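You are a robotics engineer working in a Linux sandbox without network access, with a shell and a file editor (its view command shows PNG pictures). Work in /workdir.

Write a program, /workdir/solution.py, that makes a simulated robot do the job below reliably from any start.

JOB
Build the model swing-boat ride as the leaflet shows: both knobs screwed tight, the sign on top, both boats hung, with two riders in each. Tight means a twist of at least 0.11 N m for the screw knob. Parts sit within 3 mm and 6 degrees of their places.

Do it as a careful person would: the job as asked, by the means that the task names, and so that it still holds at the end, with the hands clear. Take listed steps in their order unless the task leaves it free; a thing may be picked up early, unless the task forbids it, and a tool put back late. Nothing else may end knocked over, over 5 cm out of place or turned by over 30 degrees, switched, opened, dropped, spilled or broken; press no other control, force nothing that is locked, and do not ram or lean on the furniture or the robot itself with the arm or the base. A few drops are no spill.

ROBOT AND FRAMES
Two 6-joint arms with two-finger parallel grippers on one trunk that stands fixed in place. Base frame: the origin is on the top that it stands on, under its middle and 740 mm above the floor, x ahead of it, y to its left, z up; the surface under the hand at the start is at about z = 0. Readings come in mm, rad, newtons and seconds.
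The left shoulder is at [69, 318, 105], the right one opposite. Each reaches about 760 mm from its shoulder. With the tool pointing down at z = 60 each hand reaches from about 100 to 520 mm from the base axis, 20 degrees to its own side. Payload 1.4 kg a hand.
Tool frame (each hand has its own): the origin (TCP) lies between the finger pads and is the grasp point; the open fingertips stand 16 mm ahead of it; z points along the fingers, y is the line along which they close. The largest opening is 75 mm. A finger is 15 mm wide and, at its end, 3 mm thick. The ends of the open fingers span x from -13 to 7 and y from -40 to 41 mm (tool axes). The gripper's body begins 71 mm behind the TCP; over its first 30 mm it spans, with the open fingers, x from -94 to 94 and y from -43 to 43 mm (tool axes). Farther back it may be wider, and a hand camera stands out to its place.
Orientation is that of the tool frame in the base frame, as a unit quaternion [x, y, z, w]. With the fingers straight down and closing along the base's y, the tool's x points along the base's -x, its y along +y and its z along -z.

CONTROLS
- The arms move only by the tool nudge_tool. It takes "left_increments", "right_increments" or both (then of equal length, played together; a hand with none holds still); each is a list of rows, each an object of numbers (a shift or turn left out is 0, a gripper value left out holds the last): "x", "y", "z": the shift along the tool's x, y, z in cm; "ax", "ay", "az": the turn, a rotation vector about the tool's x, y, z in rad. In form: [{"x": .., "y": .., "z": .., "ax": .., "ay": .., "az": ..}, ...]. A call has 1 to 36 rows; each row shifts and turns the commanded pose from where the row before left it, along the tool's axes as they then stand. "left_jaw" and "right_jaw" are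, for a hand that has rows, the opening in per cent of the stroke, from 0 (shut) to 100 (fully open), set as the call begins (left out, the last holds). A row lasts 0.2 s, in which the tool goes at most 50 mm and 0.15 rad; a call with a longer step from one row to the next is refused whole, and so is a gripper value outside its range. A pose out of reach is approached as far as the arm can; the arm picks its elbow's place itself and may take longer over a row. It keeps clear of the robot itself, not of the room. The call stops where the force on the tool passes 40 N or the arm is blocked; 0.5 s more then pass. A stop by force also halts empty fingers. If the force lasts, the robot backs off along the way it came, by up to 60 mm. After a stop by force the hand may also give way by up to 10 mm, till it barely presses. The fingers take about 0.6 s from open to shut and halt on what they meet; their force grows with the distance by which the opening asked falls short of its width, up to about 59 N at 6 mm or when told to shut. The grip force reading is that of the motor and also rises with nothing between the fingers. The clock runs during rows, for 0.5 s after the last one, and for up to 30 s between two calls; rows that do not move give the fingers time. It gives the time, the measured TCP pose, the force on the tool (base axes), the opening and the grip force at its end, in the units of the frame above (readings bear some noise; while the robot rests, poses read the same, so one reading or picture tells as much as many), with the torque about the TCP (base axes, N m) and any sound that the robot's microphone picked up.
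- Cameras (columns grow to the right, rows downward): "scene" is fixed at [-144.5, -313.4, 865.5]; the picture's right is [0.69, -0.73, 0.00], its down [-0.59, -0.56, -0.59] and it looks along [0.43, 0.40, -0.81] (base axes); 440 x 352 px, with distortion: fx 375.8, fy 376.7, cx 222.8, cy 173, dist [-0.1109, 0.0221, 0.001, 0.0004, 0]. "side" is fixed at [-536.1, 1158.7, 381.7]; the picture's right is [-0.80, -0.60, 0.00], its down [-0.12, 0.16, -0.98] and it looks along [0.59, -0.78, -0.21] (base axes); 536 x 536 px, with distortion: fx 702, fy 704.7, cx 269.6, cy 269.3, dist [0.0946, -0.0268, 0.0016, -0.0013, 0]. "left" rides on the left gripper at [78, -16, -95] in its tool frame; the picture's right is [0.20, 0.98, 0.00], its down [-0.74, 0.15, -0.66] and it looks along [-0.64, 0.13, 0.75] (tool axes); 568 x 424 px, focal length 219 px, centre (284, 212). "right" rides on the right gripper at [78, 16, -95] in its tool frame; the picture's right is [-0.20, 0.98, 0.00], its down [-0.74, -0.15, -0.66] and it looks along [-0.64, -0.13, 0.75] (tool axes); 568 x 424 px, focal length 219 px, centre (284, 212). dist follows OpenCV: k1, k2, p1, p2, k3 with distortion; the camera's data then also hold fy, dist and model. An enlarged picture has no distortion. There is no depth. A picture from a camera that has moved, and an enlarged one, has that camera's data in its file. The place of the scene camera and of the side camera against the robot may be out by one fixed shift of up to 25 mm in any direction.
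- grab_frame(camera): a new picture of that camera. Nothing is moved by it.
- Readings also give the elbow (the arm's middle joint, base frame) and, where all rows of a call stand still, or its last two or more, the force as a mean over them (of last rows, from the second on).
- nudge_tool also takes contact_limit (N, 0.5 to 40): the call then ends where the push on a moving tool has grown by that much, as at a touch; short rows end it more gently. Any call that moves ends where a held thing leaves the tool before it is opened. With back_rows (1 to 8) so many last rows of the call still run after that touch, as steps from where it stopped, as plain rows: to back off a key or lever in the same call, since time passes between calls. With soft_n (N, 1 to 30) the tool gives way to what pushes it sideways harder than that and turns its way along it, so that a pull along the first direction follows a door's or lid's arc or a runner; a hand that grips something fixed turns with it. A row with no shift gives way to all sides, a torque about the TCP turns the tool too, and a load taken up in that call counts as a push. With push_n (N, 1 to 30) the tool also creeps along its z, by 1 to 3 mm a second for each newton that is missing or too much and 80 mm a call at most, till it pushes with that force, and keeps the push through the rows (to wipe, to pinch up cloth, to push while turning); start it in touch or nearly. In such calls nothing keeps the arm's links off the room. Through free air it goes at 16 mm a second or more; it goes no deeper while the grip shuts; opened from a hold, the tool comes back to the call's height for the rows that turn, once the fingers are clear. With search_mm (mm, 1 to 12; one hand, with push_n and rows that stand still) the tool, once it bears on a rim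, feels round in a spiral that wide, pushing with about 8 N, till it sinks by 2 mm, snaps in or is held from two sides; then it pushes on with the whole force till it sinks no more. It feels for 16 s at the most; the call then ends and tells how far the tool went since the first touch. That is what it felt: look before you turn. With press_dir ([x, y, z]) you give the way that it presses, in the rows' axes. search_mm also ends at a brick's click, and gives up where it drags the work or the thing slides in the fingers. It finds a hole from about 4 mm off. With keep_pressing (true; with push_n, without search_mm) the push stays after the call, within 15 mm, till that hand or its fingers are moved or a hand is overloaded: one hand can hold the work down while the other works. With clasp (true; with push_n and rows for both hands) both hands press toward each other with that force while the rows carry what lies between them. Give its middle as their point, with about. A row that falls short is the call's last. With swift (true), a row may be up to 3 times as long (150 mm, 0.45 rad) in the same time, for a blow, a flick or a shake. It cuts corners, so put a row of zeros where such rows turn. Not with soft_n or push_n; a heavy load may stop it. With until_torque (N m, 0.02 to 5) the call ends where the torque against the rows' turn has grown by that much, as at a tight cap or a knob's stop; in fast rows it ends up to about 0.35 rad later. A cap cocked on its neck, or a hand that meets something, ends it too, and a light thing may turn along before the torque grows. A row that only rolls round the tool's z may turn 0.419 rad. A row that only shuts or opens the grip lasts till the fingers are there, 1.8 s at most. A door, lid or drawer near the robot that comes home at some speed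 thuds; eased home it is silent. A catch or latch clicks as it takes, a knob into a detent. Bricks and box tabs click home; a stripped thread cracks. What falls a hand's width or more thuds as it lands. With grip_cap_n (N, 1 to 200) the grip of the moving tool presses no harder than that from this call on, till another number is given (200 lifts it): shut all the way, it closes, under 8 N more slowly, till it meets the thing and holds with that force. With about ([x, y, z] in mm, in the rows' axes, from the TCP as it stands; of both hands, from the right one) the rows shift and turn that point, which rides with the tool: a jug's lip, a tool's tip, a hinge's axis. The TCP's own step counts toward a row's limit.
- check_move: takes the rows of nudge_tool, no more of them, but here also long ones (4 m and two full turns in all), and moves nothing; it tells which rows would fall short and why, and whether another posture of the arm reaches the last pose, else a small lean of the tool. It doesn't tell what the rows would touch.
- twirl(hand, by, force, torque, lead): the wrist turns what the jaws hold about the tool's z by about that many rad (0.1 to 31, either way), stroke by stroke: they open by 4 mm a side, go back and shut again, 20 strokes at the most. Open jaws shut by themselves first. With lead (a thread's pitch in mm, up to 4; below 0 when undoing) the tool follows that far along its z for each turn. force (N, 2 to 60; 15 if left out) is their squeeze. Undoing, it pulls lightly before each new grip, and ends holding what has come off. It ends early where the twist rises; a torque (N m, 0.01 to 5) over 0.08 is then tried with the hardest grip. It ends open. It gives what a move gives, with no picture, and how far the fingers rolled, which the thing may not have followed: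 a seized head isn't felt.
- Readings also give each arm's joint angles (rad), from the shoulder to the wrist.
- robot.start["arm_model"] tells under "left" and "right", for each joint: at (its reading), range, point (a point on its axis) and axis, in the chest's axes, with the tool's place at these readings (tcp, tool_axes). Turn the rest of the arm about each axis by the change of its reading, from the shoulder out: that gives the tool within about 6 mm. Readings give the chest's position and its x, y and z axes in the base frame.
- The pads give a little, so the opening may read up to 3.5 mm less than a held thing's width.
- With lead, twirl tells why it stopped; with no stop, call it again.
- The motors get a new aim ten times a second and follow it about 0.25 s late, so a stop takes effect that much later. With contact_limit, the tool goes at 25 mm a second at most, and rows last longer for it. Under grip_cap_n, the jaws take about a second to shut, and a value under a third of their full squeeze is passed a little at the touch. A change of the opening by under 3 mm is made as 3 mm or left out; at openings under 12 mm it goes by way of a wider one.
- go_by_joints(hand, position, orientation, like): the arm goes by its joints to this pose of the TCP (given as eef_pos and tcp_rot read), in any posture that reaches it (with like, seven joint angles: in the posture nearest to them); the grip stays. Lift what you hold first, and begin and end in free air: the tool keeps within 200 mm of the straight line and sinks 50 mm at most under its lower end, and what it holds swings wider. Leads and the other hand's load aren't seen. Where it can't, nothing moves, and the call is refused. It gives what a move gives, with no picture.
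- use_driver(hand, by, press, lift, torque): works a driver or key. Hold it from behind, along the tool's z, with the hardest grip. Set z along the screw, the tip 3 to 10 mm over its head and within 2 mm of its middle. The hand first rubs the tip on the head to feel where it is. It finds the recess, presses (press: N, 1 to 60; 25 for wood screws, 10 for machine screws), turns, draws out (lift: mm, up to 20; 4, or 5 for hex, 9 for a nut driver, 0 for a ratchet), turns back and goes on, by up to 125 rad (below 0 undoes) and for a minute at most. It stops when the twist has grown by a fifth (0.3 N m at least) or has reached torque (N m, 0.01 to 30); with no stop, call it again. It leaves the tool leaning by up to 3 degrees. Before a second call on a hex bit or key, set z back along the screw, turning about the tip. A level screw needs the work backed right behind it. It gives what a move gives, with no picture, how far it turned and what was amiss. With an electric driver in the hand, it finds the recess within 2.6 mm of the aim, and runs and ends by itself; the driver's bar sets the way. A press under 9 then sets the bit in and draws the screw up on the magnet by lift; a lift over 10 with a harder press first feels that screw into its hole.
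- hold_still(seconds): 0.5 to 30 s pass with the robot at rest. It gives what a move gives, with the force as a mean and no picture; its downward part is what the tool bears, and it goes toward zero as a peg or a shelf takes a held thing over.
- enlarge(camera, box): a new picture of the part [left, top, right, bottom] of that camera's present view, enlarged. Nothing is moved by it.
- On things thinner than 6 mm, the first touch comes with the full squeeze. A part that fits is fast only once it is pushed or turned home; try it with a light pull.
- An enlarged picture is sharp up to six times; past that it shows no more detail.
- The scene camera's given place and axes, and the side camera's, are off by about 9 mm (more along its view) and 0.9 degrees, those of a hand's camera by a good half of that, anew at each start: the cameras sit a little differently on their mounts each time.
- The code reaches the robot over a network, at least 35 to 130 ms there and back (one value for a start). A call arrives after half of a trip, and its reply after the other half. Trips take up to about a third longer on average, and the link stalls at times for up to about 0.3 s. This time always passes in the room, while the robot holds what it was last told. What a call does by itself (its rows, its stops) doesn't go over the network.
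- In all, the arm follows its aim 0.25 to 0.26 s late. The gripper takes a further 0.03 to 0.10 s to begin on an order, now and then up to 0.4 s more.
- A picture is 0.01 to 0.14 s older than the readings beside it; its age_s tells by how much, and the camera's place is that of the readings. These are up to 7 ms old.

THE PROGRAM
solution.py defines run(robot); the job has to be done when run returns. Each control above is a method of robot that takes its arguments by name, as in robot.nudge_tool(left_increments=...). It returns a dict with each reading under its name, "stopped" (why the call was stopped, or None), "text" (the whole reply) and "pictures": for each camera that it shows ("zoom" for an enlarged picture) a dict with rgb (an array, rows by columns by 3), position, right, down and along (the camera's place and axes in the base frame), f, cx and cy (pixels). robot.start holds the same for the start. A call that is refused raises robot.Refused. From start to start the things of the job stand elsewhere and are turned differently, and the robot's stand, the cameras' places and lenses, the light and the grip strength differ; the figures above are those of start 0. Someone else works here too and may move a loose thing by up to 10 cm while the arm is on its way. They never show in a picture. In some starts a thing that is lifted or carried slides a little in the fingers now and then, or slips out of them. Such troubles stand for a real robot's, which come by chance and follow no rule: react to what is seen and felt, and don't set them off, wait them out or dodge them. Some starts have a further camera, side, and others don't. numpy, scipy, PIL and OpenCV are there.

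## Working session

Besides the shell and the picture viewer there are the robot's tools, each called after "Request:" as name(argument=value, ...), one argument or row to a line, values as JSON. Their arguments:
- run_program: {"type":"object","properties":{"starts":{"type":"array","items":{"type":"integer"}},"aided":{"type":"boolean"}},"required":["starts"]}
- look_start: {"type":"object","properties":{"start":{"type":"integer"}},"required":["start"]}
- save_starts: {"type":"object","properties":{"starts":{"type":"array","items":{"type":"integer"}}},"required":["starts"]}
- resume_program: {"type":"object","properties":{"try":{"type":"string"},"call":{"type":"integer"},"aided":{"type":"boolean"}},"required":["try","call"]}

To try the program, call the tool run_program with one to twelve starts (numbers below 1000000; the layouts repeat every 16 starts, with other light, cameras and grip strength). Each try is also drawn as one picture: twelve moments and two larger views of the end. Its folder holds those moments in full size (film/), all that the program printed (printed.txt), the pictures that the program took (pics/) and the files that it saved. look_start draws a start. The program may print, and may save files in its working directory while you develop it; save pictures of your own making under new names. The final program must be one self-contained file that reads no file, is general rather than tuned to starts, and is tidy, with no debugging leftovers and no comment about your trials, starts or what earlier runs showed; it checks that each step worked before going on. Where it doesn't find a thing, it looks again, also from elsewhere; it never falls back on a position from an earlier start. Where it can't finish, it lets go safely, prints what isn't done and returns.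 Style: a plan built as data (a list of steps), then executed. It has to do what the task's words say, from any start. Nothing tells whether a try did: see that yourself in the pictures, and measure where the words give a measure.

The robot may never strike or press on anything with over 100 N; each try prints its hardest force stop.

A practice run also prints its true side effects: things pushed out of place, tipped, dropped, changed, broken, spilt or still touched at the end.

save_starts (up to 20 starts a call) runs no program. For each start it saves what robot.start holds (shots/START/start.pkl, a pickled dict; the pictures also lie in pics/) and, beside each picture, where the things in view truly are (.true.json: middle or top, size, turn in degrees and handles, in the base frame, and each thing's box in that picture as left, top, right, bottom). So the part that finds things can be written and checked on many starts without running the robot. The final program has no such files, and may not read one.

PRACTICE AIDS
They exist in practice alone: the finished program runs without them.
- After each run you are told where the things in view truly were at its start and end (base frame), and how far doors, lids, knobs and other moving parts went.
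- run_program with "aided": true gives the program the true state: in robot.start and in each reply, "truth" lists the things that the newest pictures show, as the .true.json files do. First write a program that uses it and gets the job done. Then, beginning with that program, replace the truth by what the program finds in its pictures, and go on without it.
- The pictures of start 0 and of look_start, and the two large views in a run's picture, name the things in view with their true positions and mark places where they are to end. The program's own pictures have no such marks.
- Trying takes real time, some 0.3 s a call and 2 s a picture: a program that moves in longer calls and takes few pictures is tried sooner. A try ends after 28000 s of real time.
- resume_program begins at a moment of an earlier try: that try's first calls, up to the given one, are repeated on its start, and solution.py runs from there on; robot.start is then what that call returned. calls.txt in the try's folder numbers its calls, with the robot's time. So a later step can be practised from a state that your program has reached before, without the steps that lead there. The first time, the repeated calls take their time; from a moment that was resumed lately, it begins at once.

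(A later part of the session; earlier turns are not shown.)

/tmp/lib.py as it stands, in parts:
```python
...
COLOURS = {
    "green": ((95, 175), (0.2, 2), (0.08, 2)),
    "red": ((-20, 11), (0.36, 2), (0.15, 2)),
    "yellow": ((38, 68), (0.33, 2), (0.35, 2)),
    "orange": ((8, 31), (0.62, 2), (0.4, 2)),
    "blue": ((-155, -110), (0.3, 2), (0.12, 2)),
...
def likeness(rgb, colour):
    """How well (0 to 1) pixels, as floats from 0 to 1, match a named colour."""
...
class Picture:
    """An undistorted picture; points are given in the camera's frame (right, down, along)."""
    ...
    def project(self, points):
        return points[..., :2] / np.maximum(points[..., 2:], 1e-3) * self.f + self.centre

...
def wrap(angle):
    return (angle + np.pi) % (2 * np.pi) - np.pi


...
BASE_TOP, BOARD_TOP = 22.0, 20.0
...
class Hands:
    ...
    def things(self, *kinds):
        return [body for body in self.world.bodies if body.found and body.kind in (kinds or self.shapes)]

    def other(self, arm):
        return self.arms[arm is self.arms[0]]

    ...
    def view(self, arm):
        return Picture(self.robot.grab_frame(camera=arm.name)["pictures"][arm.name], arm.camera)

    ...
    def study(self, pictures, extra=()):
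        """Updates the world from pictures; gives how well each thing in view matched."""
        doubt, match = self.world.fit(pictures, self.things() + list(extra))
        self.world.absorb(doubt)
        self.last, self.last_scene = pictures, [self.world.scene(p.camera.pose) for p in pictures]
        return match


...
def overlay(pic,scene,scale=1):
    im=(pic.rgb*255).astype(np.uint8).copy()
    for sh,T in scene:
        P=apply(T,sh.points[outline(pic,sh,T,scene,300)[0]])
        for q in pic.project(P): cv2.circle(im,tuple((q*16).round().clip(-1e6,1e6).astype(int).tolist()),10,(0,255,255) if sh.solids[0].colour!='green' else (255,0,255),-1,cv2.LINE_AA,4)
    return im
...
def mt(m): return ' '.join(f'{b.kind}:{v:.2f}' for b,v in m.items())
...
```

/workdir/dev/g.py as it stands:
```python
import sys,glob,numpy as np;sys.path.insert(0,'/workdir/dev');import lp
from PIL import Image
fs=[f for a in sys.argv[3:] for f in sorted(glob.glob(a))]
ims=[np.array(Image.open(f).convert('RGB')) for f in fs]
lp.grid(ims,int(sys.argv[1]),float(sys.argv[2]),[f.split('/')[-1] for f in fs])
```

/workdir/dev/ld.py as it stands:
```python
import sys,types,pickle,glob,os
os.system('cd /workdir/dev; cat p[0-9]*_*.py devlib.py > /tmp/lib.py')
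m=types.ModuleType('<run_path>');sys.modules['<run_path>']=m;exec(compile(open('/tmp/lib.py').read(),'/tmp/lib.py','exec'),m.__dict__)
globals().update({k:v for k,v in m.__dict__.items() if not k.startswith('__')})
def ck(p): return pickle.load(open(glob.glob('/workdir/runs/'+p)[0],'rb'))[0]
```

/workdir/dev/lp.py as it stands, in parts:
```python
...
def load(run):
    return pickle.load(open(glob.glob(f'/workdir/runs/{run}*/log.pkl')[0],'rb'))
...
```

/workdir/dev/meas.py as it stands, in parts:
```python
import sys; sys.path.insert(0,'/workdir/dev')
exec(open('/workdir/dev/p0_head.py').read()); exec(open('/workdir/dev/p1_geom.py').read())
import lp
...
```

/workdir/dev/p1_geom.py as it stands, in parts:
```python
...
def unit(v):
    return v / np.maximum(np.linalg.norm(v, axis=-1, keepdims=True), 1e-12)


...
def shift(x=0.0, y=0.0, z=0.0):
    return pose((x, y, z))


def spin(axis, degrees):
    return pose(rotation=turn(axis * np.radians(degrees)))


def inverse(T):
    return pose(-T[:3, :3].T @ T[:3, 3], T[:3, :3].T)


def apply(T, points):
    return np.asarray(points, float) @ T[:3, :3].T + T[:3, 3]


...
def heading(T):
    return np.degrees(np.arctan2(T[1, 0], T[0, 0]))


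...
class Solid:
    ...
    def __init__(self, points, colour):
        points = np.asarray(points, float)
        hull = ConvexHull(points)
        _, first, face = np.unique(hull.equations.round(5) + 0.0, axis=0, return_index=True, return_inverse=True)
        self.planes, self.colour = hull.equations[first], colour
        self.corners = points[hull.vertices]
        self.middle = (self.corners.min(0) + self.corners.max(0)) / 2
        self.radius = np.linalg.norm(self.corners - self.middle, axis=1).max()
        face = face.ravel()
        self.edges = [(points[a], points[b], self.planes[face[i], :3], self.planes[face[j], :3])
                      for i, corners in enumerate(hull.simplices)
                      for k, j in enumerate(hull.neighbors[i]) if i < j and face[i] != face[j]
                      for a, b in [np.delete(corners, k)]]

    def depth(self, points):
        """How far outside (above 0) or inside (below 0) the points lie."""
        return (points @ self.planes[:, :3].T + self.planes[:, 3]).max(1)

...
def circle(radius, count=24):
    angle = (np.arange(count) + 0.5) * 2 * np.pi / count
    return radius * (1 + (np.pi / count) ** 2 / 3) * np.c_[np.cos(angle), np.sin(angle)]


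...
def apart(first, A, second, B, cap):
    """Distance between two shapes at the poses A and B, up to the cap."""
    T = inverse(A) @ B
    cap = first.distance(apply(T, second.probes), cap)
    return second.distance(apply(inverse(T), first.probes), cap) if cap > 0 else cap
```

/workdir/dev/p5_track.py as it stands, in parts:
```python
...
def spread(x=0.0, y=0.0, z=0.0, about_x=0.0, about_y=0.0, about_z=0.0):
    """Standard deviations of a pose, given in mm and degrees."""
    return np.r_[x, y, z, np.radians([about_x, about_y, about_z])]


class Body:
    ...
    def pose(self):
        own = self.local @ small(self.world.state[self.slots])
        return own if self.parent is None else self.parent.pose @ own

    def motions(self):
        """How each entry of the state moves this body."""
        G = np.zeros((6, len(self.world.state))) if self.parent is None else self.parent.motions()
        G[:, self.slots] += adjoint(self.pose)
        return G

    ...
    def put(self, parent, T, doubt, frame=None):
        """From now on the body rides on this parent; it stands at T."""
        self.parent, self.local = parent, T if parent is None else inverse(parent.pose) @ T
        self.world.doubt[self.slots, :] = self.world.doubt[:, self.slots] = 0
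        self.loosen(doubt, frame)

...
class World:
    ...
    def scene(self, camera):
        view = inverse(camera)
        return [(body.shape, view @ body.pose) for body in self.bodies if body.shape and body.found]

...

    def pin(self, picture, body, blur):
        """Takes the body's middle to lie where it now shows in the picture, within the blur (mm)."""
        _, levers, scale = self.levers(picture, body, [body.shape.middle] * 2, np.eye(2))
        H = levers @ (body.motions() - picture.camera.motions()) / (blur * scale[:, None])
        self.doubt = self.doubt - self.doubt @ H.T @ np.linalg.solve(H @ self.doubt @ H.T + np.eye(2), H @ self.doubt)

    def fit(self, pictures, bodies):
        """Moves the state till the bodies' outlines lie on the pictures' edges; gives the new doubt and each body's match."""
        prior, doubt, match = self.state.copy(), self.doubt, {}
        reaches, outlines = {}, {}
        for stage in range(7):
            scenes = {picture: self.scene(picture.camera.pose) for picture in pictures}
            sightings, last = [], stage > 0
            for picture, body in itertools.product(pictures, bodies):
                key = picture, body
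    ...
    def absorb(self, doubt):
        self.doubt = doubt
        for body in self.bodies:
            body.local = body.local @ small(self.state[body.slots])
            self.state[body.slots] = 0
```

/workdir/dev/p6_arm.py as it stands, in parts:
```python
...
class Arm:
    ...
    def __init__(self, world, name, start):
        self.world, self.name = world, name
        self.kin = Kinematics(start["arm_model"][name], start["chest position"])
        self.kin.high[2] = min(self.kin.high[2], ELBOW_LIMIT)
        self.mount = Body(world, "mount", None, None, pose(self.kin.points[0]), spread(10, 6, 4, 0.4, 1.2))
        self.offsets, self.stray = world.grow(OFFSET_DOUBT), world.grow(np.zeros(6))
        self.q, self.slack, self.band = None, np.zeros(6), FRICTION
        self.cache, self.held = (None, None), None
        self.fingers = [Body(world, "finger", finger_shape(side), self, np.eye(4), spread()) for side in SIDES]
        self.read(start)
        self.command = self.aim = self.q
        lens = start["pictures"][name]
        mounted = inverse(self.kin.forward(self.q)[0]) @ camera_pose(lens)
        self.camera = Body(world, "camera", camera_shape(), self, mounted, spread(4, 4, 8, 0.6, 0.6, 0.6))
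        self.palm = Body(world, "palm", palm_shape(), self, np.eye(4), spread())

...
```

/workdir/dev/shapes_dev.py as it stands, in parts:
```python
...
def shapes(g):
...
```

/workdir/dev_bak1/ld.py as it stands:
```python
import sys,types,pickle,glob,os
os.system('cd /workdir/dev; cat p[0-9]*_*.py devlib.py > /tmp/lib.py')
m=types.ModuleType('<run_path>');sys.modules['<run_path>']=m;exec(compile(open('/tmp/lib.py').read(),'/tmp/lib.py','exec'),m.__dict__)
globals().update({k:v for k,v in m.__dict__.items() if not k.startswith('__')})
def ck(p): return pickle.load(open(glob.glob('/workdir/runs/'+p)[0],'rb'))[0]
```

View /tmp/m.png

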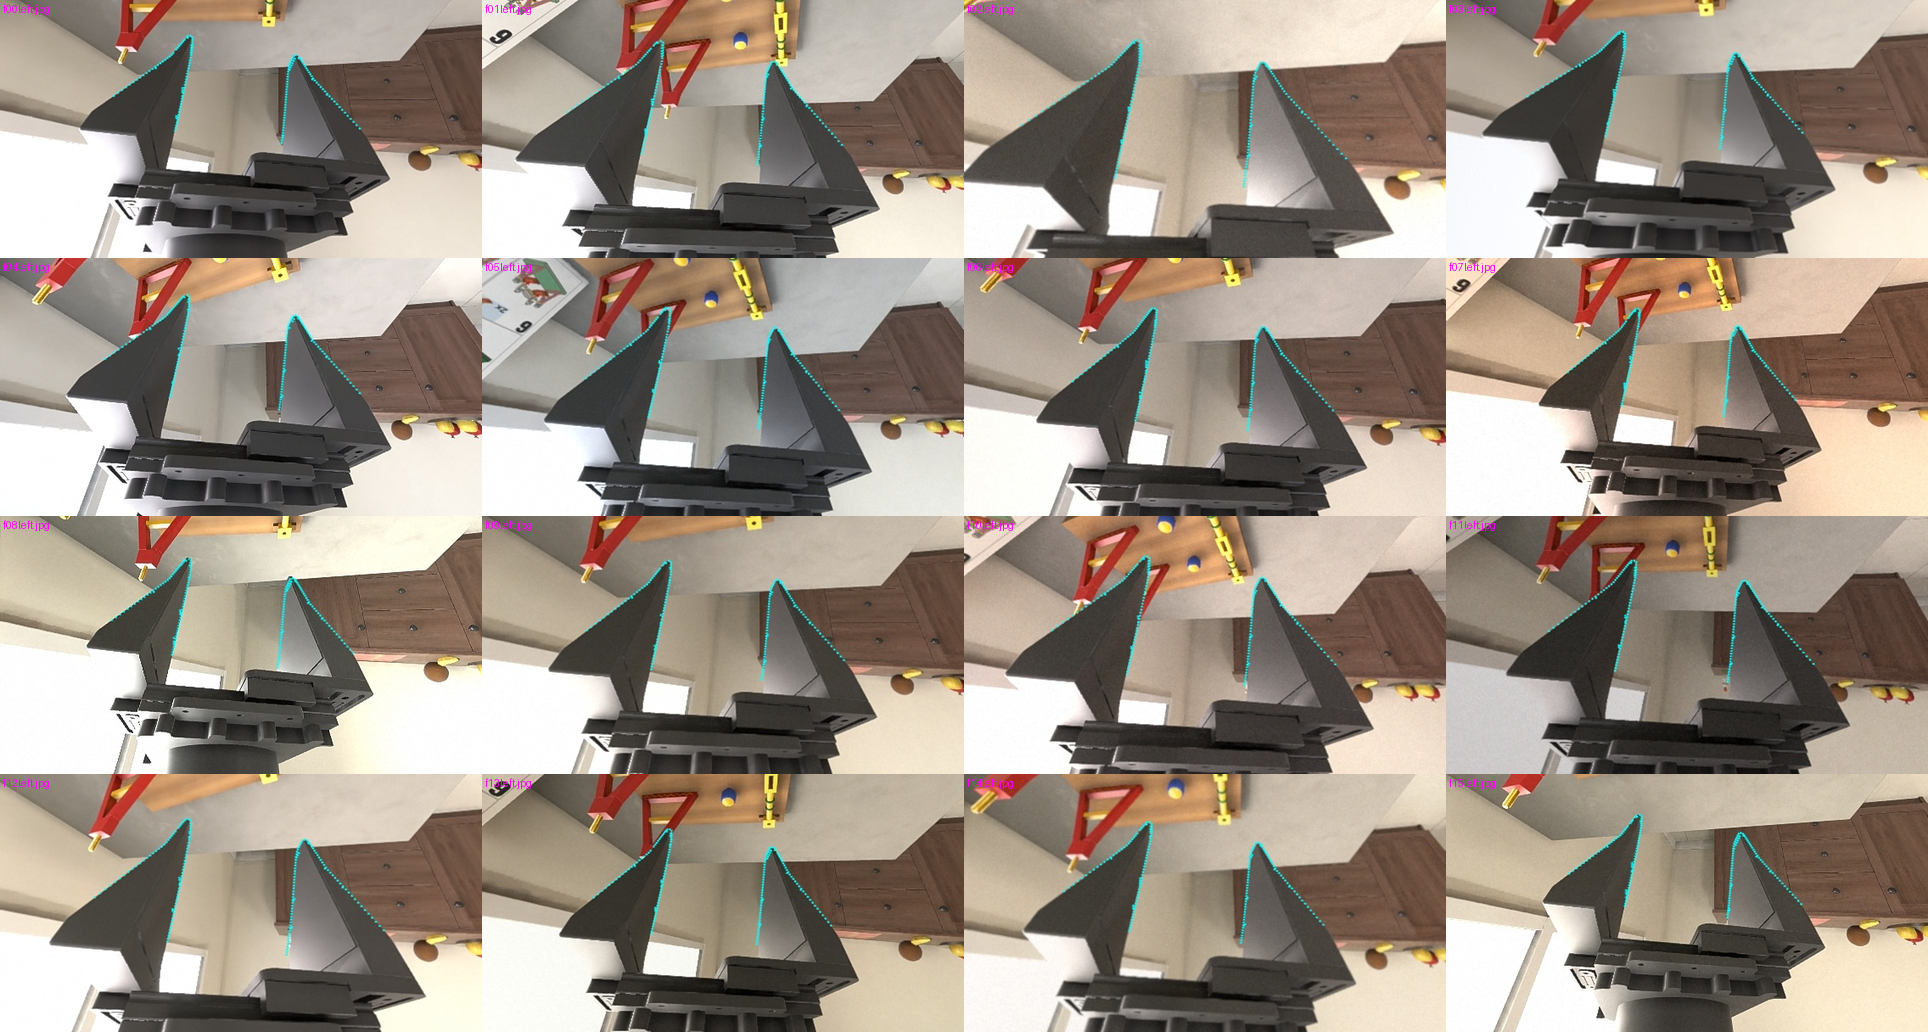

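```bash
cd /workdir/dev; export OMP_NUM_THREADS=1; python3 - <<'E'
import re
s=open('p1_geom.py').read()
s=s.replace("""        self.corners = points[hull.vertices]
""","""        self.corners, self.triangles = points[hull.vertices], points[hull.simplices]
        self.normals = hull.equations[:, :3]
""")
open('p1_geom.py','w').write(s)
s=open('p5_track.py').read()
a=s.index("    def pin(");b=s.index("    def fit(")
s=s[:a]+'''    def anchor(self, picture, body, T, blur):
        """Moves the state so that the body shows in the picture as one at T now would, within the blur (mm)."""
        corners = np.repeat(list(itertools.product(*zip(body.shape.low, body.shape.high))), 2, axis=0)
        normals, prior = np.tile(np.eye(2), (8, 1)), self.state.copy()
        wanted = picture.project(apply(inverse(picture.camera.pose) @ T, corners))
        for _ in range(3):
            pixels, levers, scale = self.levers(picture, body, corners, normals)
            H = levers @ (body.motions() - picture.camera.motions())
            gain = self.doubt @ H.T @ np.linalg.inv(H @ self.doubt @ H.T + np.diag((2 * blur * scale) ** 2))
            self.state = prior + gain @ (np.sum((wanted - pixels) * normals, 1) + H @ (self.state - prior))
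        self.doubt = self.doubt - gain @ H @ self.doubt

'''+s[b:]
open('p5_track.py','w').write(s)
s=open('p6_arm.py').read()
s=s.replace("spread(4, 4, 8, 0.6, 0.6, 0.6)","spread(4, 4, 9, 0.6, 0.6, 0.6)")
open('p6_arm.py','w').write(s)
E
cat > p8a_find.py <<'E'


# ---------------------------------------------------------------- finding things

KIT = {"base": 1, "board": 2, "frame": 2, "beam": 1, "boat": 2, "knob": 2, "rider": 4, "sign": 1}
# Kind: search step (mm), step and span of its turn (degrees), the colour that gives it away.
SEARCH = {"base": (8, 5, 180, "green"), "board": (10, 5, 180, "wood"), "frame": (4, 8, 180, "red"),
          "beam": (4, 3, 180, "yellow"), "boat": (4, 8, 360, "orange"), "knob": (3, 360, 360, "blue"),
          "sign": (3, 10, 180, "white"), "rider": (2.5, 360, 360, "blue")}
AREA = (60, 560), (-440, 760)


def grid(step, area=AREA):
    return np.stack(np.meshgrid(*(np.arange(low, high, step) for low, high in area)), -1).reshape(-1, 2)


class Skin:
    """Points spread evenly over a shape's coloured faces, with their normals and colours."""

    def __init__(self, shape, count=260):
        solids = [solid for solid in shape.solids if solid.colour in COLOURS]
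        triangles = np.vstack([solid.triangles for solid in solids])
        areas = np.linalg.norm(np.cross(triangles[:, 1] - triangles[:, 0], triangles[:, 2] - triangles[:, 0]), axis=1)
        pick = np.searchsorted(np.cumsum(areas) / areas.sum(), (np.arange(count) + 0.5) / count)
        a, b = np.sqrt(np.arange(count) * 0.7549 % 1), np.arange(count) * 0.5698 % 1
        points = np.einsum("nk,nkj->nj", np.c_[1 - a, a * (1 - b), a * b], triangles[pick])
        normals = np.vstack([solid.normals for solid in solids])[pick]
        colours = np.concatenate([[solid.colour] * len(solid.triangles) for solid in solids])[pick]
        bare = np.all([solid.depth(points + 0.3 * normals) > 0 for solid in shape.solids], axis=0)
        self.points, self.normals, self.colours = points[bare], normals[bare], colours[bare]


def shadow(picture, scene):
    """Marks the pixels that the shapes cover."""
    covered = np.zeros(picture.size[::-1], np.uint8)
    for shape, T in scene:
        for solid in shape.solids:
            corners = apply(T, solid.corners)
            if corners[:, 2].max() > 20:
                pixels = picture.project(np.maximum(corners, [-np.inf, -np.inf, 8]))
                cv2.fillConvexPoly(covered, cv2.convexHull(pixels.round().astype(np.int32)), 1)
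    return covered


class Evidence:
    """What one picture's colours say for and against a kind of thing standing somewhere."""

    def __init__(self, picture, skin, covering):
        self.picture, self.skin, self.view = picture, skin, inverse(picture.camera.pose)
        self.names, self.layers = np.unique(skin.colours, return_inverse=True)
        free = 1 - shadow(picture, [(body.shape, self.view @ body.pose) for body in covering])
        levels = [cv2.GaussianBlur(likeness(picture.rgb, name), (0, 0), 1.0) for name in self.names]
        levels = 0.5 * np.array(levels) + 0.5 * np.max(levels, axis=0)
        self.worth = np.pad((2 * levels - 1 + 1e-4) * free, ((0, 0), (1, 1), (1, 1)))

    def read(self, points, layers):
        """From -1 to 1 for each point; 0 where it is hidden or outside the picture."""
        seen = apply(self.view, points)
        pixels = np.clip(self.picture.project(seen) + 1.5, 0, self.picture.size + 1).astype(int)
        return self.worth[layers, pixels[..., 1], pixels[..., 0]] * (seen[..., 2] > 30)

    def weigh(self, spots, T):
        """For the thing at T, shifted to each spot: its matching area, that as a share, and the share in view."""
        points, normals = apply(T, self.skin.points), self.skin.normals @ T[:3, :3].T
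        facing = np.maximum(unit(self.picture.camera.pose[:3, 3] - spots - points.mean(0)) @ normals.T, 0)
        used = facing.max(0) > 0
        facing, worth = facing[:, used], self.read(spots[:, None] + points[used], self.layers[used])
        matching, whole = np.sum(facing * worth, 1), facing.sum(1)
        return matching, matching / whole, np.sum(facing * (worth != 0), 1) / whole


class Finder(Hands):
    """Finds the kit's things in the hands' pictures."""

    def calibrate(self, picture, arm):
        """Learns where a camera sits on its hand from the fingers in its picture."""
        world, prior, fits = self.world, self.world.state.copy(), []
        for ahead in (-12, 0, 12, 20):
            world.state = prior.copy()
            world.state[arm.camera.slots][2] += ahead
            doubt, match = world.fit([picture], arm.fingers)
            fits.append((sum(match.values()), world.state, doubt))
        _, world.state, doubt = max(fits, key=lambda fit: fit[0])
        world.absorb(doubt)

    def floor(self, spots):
        """Height of what a thing would stand on at each spot (x, y)."""
        heights = np.zeros(len(spots))
        for board in self.things("board"):
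            local = apply(inverse(board.pose), np.c_[spots, heights])
            heights[np.all(abs(local[:, :2]) < board.shape.high[:2], axis=1)] = BOARD_TOP
        return heights

    def guesses(self, picture, kind, rest, spots, skip=()):
        """Poses at which a thing lying this way would cover patches of its own colours, the best first."""
        shape, (_, turn_step, span, telltale) = self.shapes[kind], SEARCH[kind]
        covering = [body for body in self.world.bodies if body.shape and body.found and body not in skip
                    and (body.kind not in ("board", "base") or body.kind == kind)]
        evidence = Evidence(picture, Skin(shape), covering)
        middle = next(solid for solid in shape.solids if solid.colour == telltale).middle
        rest = pose(-apply(rest, middle) * [1, 1, 0]) @ rest
        near = np.c_[circle(4, 4), np.zeros(4)] + apply(rest, middle)
        spots = spots[evidence.read(spots[:, None] + near, list(evidence.names).index(telltale)).max(1) > 0]
        if not len(spots):
            return []
        rests = [spin(Z, yaw) @ rest for yaw in range(-180, span - 180, turn_step)]
        matching, share, shown = np.transpose([evidence.weigh(spots, T) for T in rests], (1, 0, 2))
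        matching[(share < 0.25) | (shown < 0.55)], found = 0, []
        while matching.max() > 0 and len(found) < 6:
            way, k = np.unravel_index(matching.argmax(), matching.shape)
            found.append((share[way, k], shown[way, k], pose(spots[k]) @ rests[way]))
            matching[:, np.linalg.norm(spots - spots[k], axis=1) < 0.7 * shape.radius] = 0
        return found

    def adopt(self, picture, body, T):
        """Tries a thing at a guessed pose; it stays there if its outline then fits the picture's edges."""
        world = self.world
        if any(apart(other.shape, other.pose, body.shape, T, 5) < -4 for other in self.things()
               if other is not body and (other.kind == "board") == (body.kind == "board")):
            return False
        before = world.state.copy(), world.doubt.copy(), body.found
        if not body.found:
            body.put(None, T, spread(60, 60, 3 if body.kind == "beam" else 0.05, 0.02, 0.02, 15), pose(T[:3, 3]))
        body.found = True
        world.anchor(picture, body, T, SEARCH[body.kind][0] * 0.6)
        doubt, match = world.fit([picture], [body])
        self.trials.append((body.kind,body.pose,match.get(body,0)))
        if match.get(body, 0) > 0.55:
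            world.absorb(doubt)
            return True
        world.state, world.doubt, body.found = before
        return False

    def discover(self, picture, kinds, area=AREA):
        """Looks through a picture for the things of these kinds that are not yet found."""
        for kind in kinds:
            missing = [body for body in self.world.bodies if body.kind == kind and not body.found]
            spots = grid(SEARCH[kind][0], area)
            spots = np.c_[spots, self.floor(spots) * (kind not in ("base", "board"))]
            if kind not in ("base", "board"):
                spots = spots[spots[:, 2] > 0]
            rest = shift(z=14) if kind == "beam" else np.eye(4)
            for score, shown, T in self.guesses(picture, kind, rest, spots) if missing and len(spots) else ():
                n=len(self.trials)
                if missing and self.adopt(picture, missing[0], T):
                    missing.pop(0)
                if len(self.trials)>n: self.trials[-1]+=(score,shown)
E
cat > d1.py <<'E'
exec(open('/workdir/dev/ld.py').read())
class Fake:
    def __init__(s,st): s.start=st
def true_things(st):
    tr={t['name']:t for t in st};T=lambda t:shift(*t['centre'][:2])@spin(Z,t['yaw']);FB,BB=T(tr['frame board']),T(tr['boat board'])
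    L=[('board',FB),('board',BB),('base',T(tr['ride base']))]+[('frame',FB@shift(x,75,20)) for x in(70,-30)]+[('knob',FB@shift(x,-40,20)) for x in(70,-30)]+[('beam',FB@shift(0,-110,34))]
    return L+[('boat',BB@shift(x,70,20)) for x in(-70,30)]+[('rider',BB@shift(x,-100,20)) for x in(-85,-30,25,80)]+[('sign',BB@shift(0,-35,20))]
def aligned(B,TT):
    if not B.things('base'): return TT
    P=B.things('base')[0].pose;T=[T for k,T in TT if k=='base'][0]
    if abs(wrap(np.radians(heading(P)-heading(T))))>1.6: P=P@spin(Z,180)
    return [(k,P@inverse(T)@x) for k,x in TT]
def err(kind,P,TT):
    T=min((T for k,T in TT if k==kind),key=lambda T:np.linalg.norm(T[:3,3]-P[:3,3]));a=heading(P)-heading(T)
    return '(%d,%d)'%(round(np.linalg.norm(T[:3,3]-P[:3,3])),0 if kind in('knob','rider') else round((a+180)%360-180 if kind=='boat' else (a+90)%180-90))
if __name__=='__main__':
  for d in sys.argv[2:]:
    log=pickle.load(open(glob.glob(f'/workdir/runs/03[89]_start{d}/log.pkl')[0],'rb'));B=Finder(Fake(log[0][2]));TT0=true_things(log[0][2]['truth']);t0=time.time();B.trials=[];n=0
    shots=[];last=None
    for name,kw,r in log:
        if 'left_eef_pos' in r and name!='grab_frame': last=r
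        if name=='grab_frame': shots.append((kw['camera'],r,last))
    for k in (2,1,3,0,2,4,5,6):
        cam,r,last=shots[k]
        for a in B.arms:a.read(last)
        a=B.arms[cam=='right'];p=Picture(r['pictures'][a.name],a.camera);B.trials=[];n+=1
        if k in(2,4) and n!=5:
            B.calibrate(p,a)
            if k==4 and B.things('base'):
                base=B.things('base')[0];sp=grid(8);sp=np.c_[sp,0*sp[:,0]]
                for s,sh,T in B.guesses(p,'base',np.eye(4),sp,B.things())[:1]:
                    if abs(wrap(np.radians(heading(base.pose)-heading(T))))>1.6: T=T@spin(Z,180)
                    B.adopt(p,base,T);B.trials[-1]+=(s,sh)
        m=B.study([p],a.fingers)
        B.discover(p,KIT if n>1 else ['base']);B.last_scene=[B.world.scene(a.camera.pose)];TT=aligned(B,TT0)
        cv2.imwrite(f'/tmp/d{d}_{n}.jpg',overlay(p,B.last_scene[0])[...,::-1])
        if sys.argv[1]=='v':print(' ',a.name,mt(m),'\n      ',*[f'{k}{err(k,P,TT)}{m:.2f}/{s:.2f}/{sh:.1f}' for k,P,m,s,sh in B.trials])
    print(d,round(time.time()-t0),len(B.things()),*[f'{b.kind[:3]}{err(b.kind,b.pose,TT)}' for b in B.things()])
E
python3 d1.py v 0 2 2>&1 | cut -c1-420;python3 g.py 4 .8 /tmp/d0_[1-8].jpg /tmp/d2_[1-8].jpg
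```

```text
  left finger:0.87 finger:0.90 
       base(0,0)0.80/0.68/1.0
  left base:0.70 finger:0.81 finger:0.81 
       board(19,-9)0.14/0.37/0.6
  left base:0.62 finger:0.88 finger:0.78 
       board(3,0)0.25/0.61/1.0 board(127,-11)0.15/0.38/0.6
  left finger:0.95 finger:0.45 
       board(20,1)0.46/0.46/0.8
  left base:0.90 finger:0.85 finger:0.88 
       board(8,0)0.43/0.57/0.9 board(9,3)0.49/0.30/0.6
  right base:0.75 finger:0.83 finger:0.93 
       base(7,0)0.45/0.28/0.7 board(12,-1)0.25/0.81/1.0 board(144,19)0.05/0.38/0.6 board(141,-8)0.11/0.35/0.9 board(23,-1)0.77/0.35/0.6 beam(23,-2)0.63/0.45/1.0 rider(448,0)0.58/0.26/1.0 sign(714,66)0.44/0.71/1.0 sign(708,63)0.38/0.61/1.0 sign(718,82)0.48/0.53/0.8 sign(723,84)0.43/0.49/0.8
  right base:0.31 board:0.92 beam:0.57 rider:0.35 finger:0.80 finger:0.88 
       board(28,0)0.27/0.79/1.0 board(131,7)0.14/0.31/0.9 sign(723,-88)0.36/0.66/0.8 sign(717,64)0.62/0.64/1.0
  right finger:0.78 finger:0.93 
       board(40,81)0.08/0.30/0.6
0 6 5 bas(0,0) boa(20,-1) bea(23,-1) rid(449,0) sig(717,64)
  left finger:0.70 finger:0.49 
       base(0,0)0.80/0.89/1.0
  left base:0.66 finger:0.63 finger:0.42 
       board(12,-5)0.19/0.48/0.7
  left base:0.61 finger:0.65 finger:0.44 
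       board(6,3)0.56/0.47/0.7 board(4,-2)0.59/0.58/0.8 frame(14,0)0.75/0.60/1.0 frame(83,16)0.29/0.52/1.0 frame(25,-3)0.56/0.32/1.0 boat(11,1)0.45/0.69/1.0 boat(12,2)0.49/0.56/0.9 boat(42,-11)0.07/0.46/1.0 boat(52,-36)0.33/0.28/0.7 knob(20,0)0.92/0.51/1.0 knob(22,0)0.97/0.43/0.7 sign(205,-62)0.08/0.78/1.0 sign(162,-80)0.03/0.71/1.0 sign(505,-7)0.10/0.71/0.9 sign(184,-71)0.00/0.65/1.0 sign(144,-81)0.00/0.66/1.0 sign(
  left board:0.21 frame:0.40 knob:0.19 finger:0.66 finger:0.19 
       sign(710,15)0.18/0.64/1.0 sign(627,5)0.32/0.54/0.6 sign(676,-18)0.17/0.49/0.6 sign(601,-63)0.03/0.26/0.6
  left base:0.68 board:0.52 board:0.78 frame:0.82 frame:0.65 knob:0.71 knob:0.91 finger:0.72 finger:0.51 
       boat(6,1)0.51/0.69/1.0 boat(6,3)0.35/0.67/1.0 boat(44,-27)0.04/0.50/1.0 boat(62,86)0.06/0.34/1.0 sign(476,-18)0.25/0.77/1.0 sign(209,-72)0.08/0.54/1.0 sign(181,-80)0.00/0.53/1.0 sign(503,-3)0.32/0.52/0.9 sign(160,-80)0.03/0.44/1.0 sign(616,0)0.38/0.39/0.9
  right base:0.63 board:0.52 board:0.19 frame:0.38 frame:0.75 knob:0.96 knob:0.28 finger:0.88 finger:0.89 
       base(7,0)0.72/0.35/0.9 beam(19,-1)0.64/0.54/1.0 boat(44,1)0.33/0.36/1.0 rider(27,0)0.62/0.26/0.8 rider(24,0)0.72/0.25/1.0 sign(698,67)0.00/0.84/1.0 sign(696,76)0.00/0.82/1.0 sign(695,86)0.00/0.82/1.0 sign(696,85)0.00/0.75/1.0 sign(711,-84)0.06/0.72/0.8
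  right base:0.28 board:0.06 board:0.40 frame:0.00 beam:0.18 knob:0.00 knob:0.04 rider:0.00 rider:0.00 finger:0.87 finger:0.84 
       sign(211,-21)0.09/0.44/1.0 sign(200,-2)0.33/0.27/1.0 sign(21,-2)0.67/0.29/1.0
  right base:0.23 board:0.60 rider:0.00 sign:0.42 finger:0.89 finger:0.94 
       boat(19,-3)0.35/0.31/1.0
2 8 11 bas(0,0) boa(3,1) boa(3,-1) fra(10,1) fra(18,-1) bea(18,-1) kno(17,0) kno(20,0) rid(25,0) rid(23,0) sig(21,-2)
```

View /tmp/m.png

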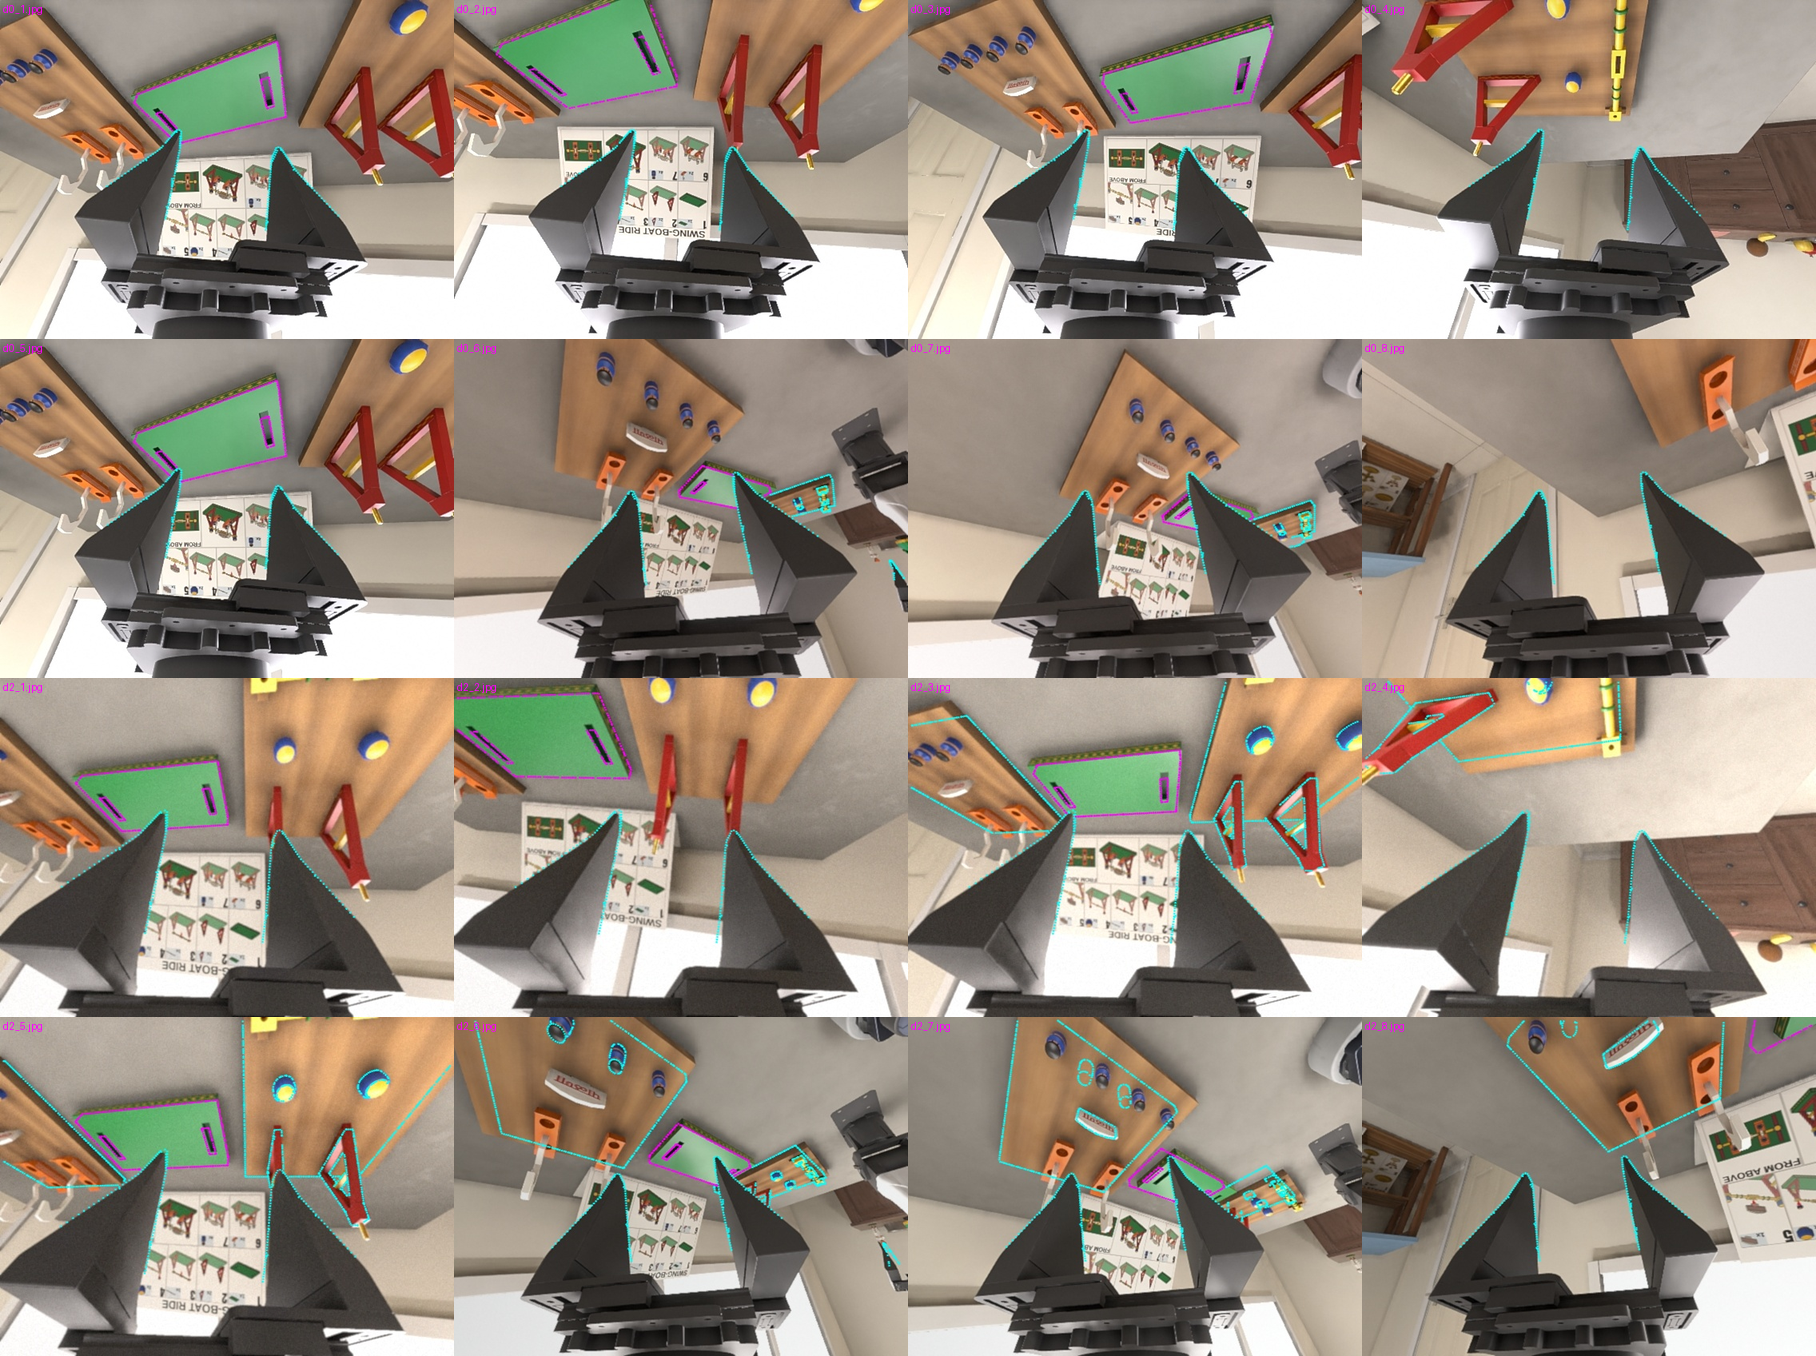

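```bash
cd /workdir/dev; export OMP_NUM_THREADS=1; cat > /tmp/c.py <<'E'
exec(open('/workdir/dev/ld.py').read())
rows=[]
for d in (0,2,5,8):
    log=pickle.load(open(glob.glob(f'/workdir/runs/03[89]_start{d}/log.pkl')[0],'rb'))
    print(d,[(t['name'],t.get('size')) for t in log[0][2]['truth'] if 'board' in t['name'] or 'base' in t['name']])
    g=[r['pictures'][kw['camera']] for name,kw,r in log if name=='grab_frame']
    im=g[3 if d==8 else 2]['rgb'][20:170,120:470];f=im.astype(np.float32)/255
    a=[im]+[np.repeat((likeness(f,c)*255).astype(np.uint8)[...,None],3,2) for c in('green','wood')]
    rows.append(np.hstack(a))
cv2.imwrite('/tmp/m.png',cv2.resize(np.vstack(rows)[...,::-1],None,fx=1.8,fy=1.8,interpolation=cv2.INTER_CUBIC))
E
python3 /tmp/c.py
```

```text
0 [('ride base', [250.0, 130.0, 22.0]), ('frame board', [240.0, 280.0, 28.0]), ('boat board', [240.0, 280.0, 20.0])]
2 [('ride base', [250.0, 130.0, 22.0]), ('boat board', [240.0, 280.0, 20.0]), ('frame board', [240.0, 280.0, 28.0])]
5 [('ride base', [250.0, 130.0, 22.0]), ('frame board', [240.0, 280.0, 28.0]), ('boat board', [240.0, 280.0, 20.0])]
8 [('ride base', [250.0, 130.0, 22.0]), ('frame board', [240.0, 280.0, 28.0]), ('boat board', [240.0, 280.0, 20.0])]
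```

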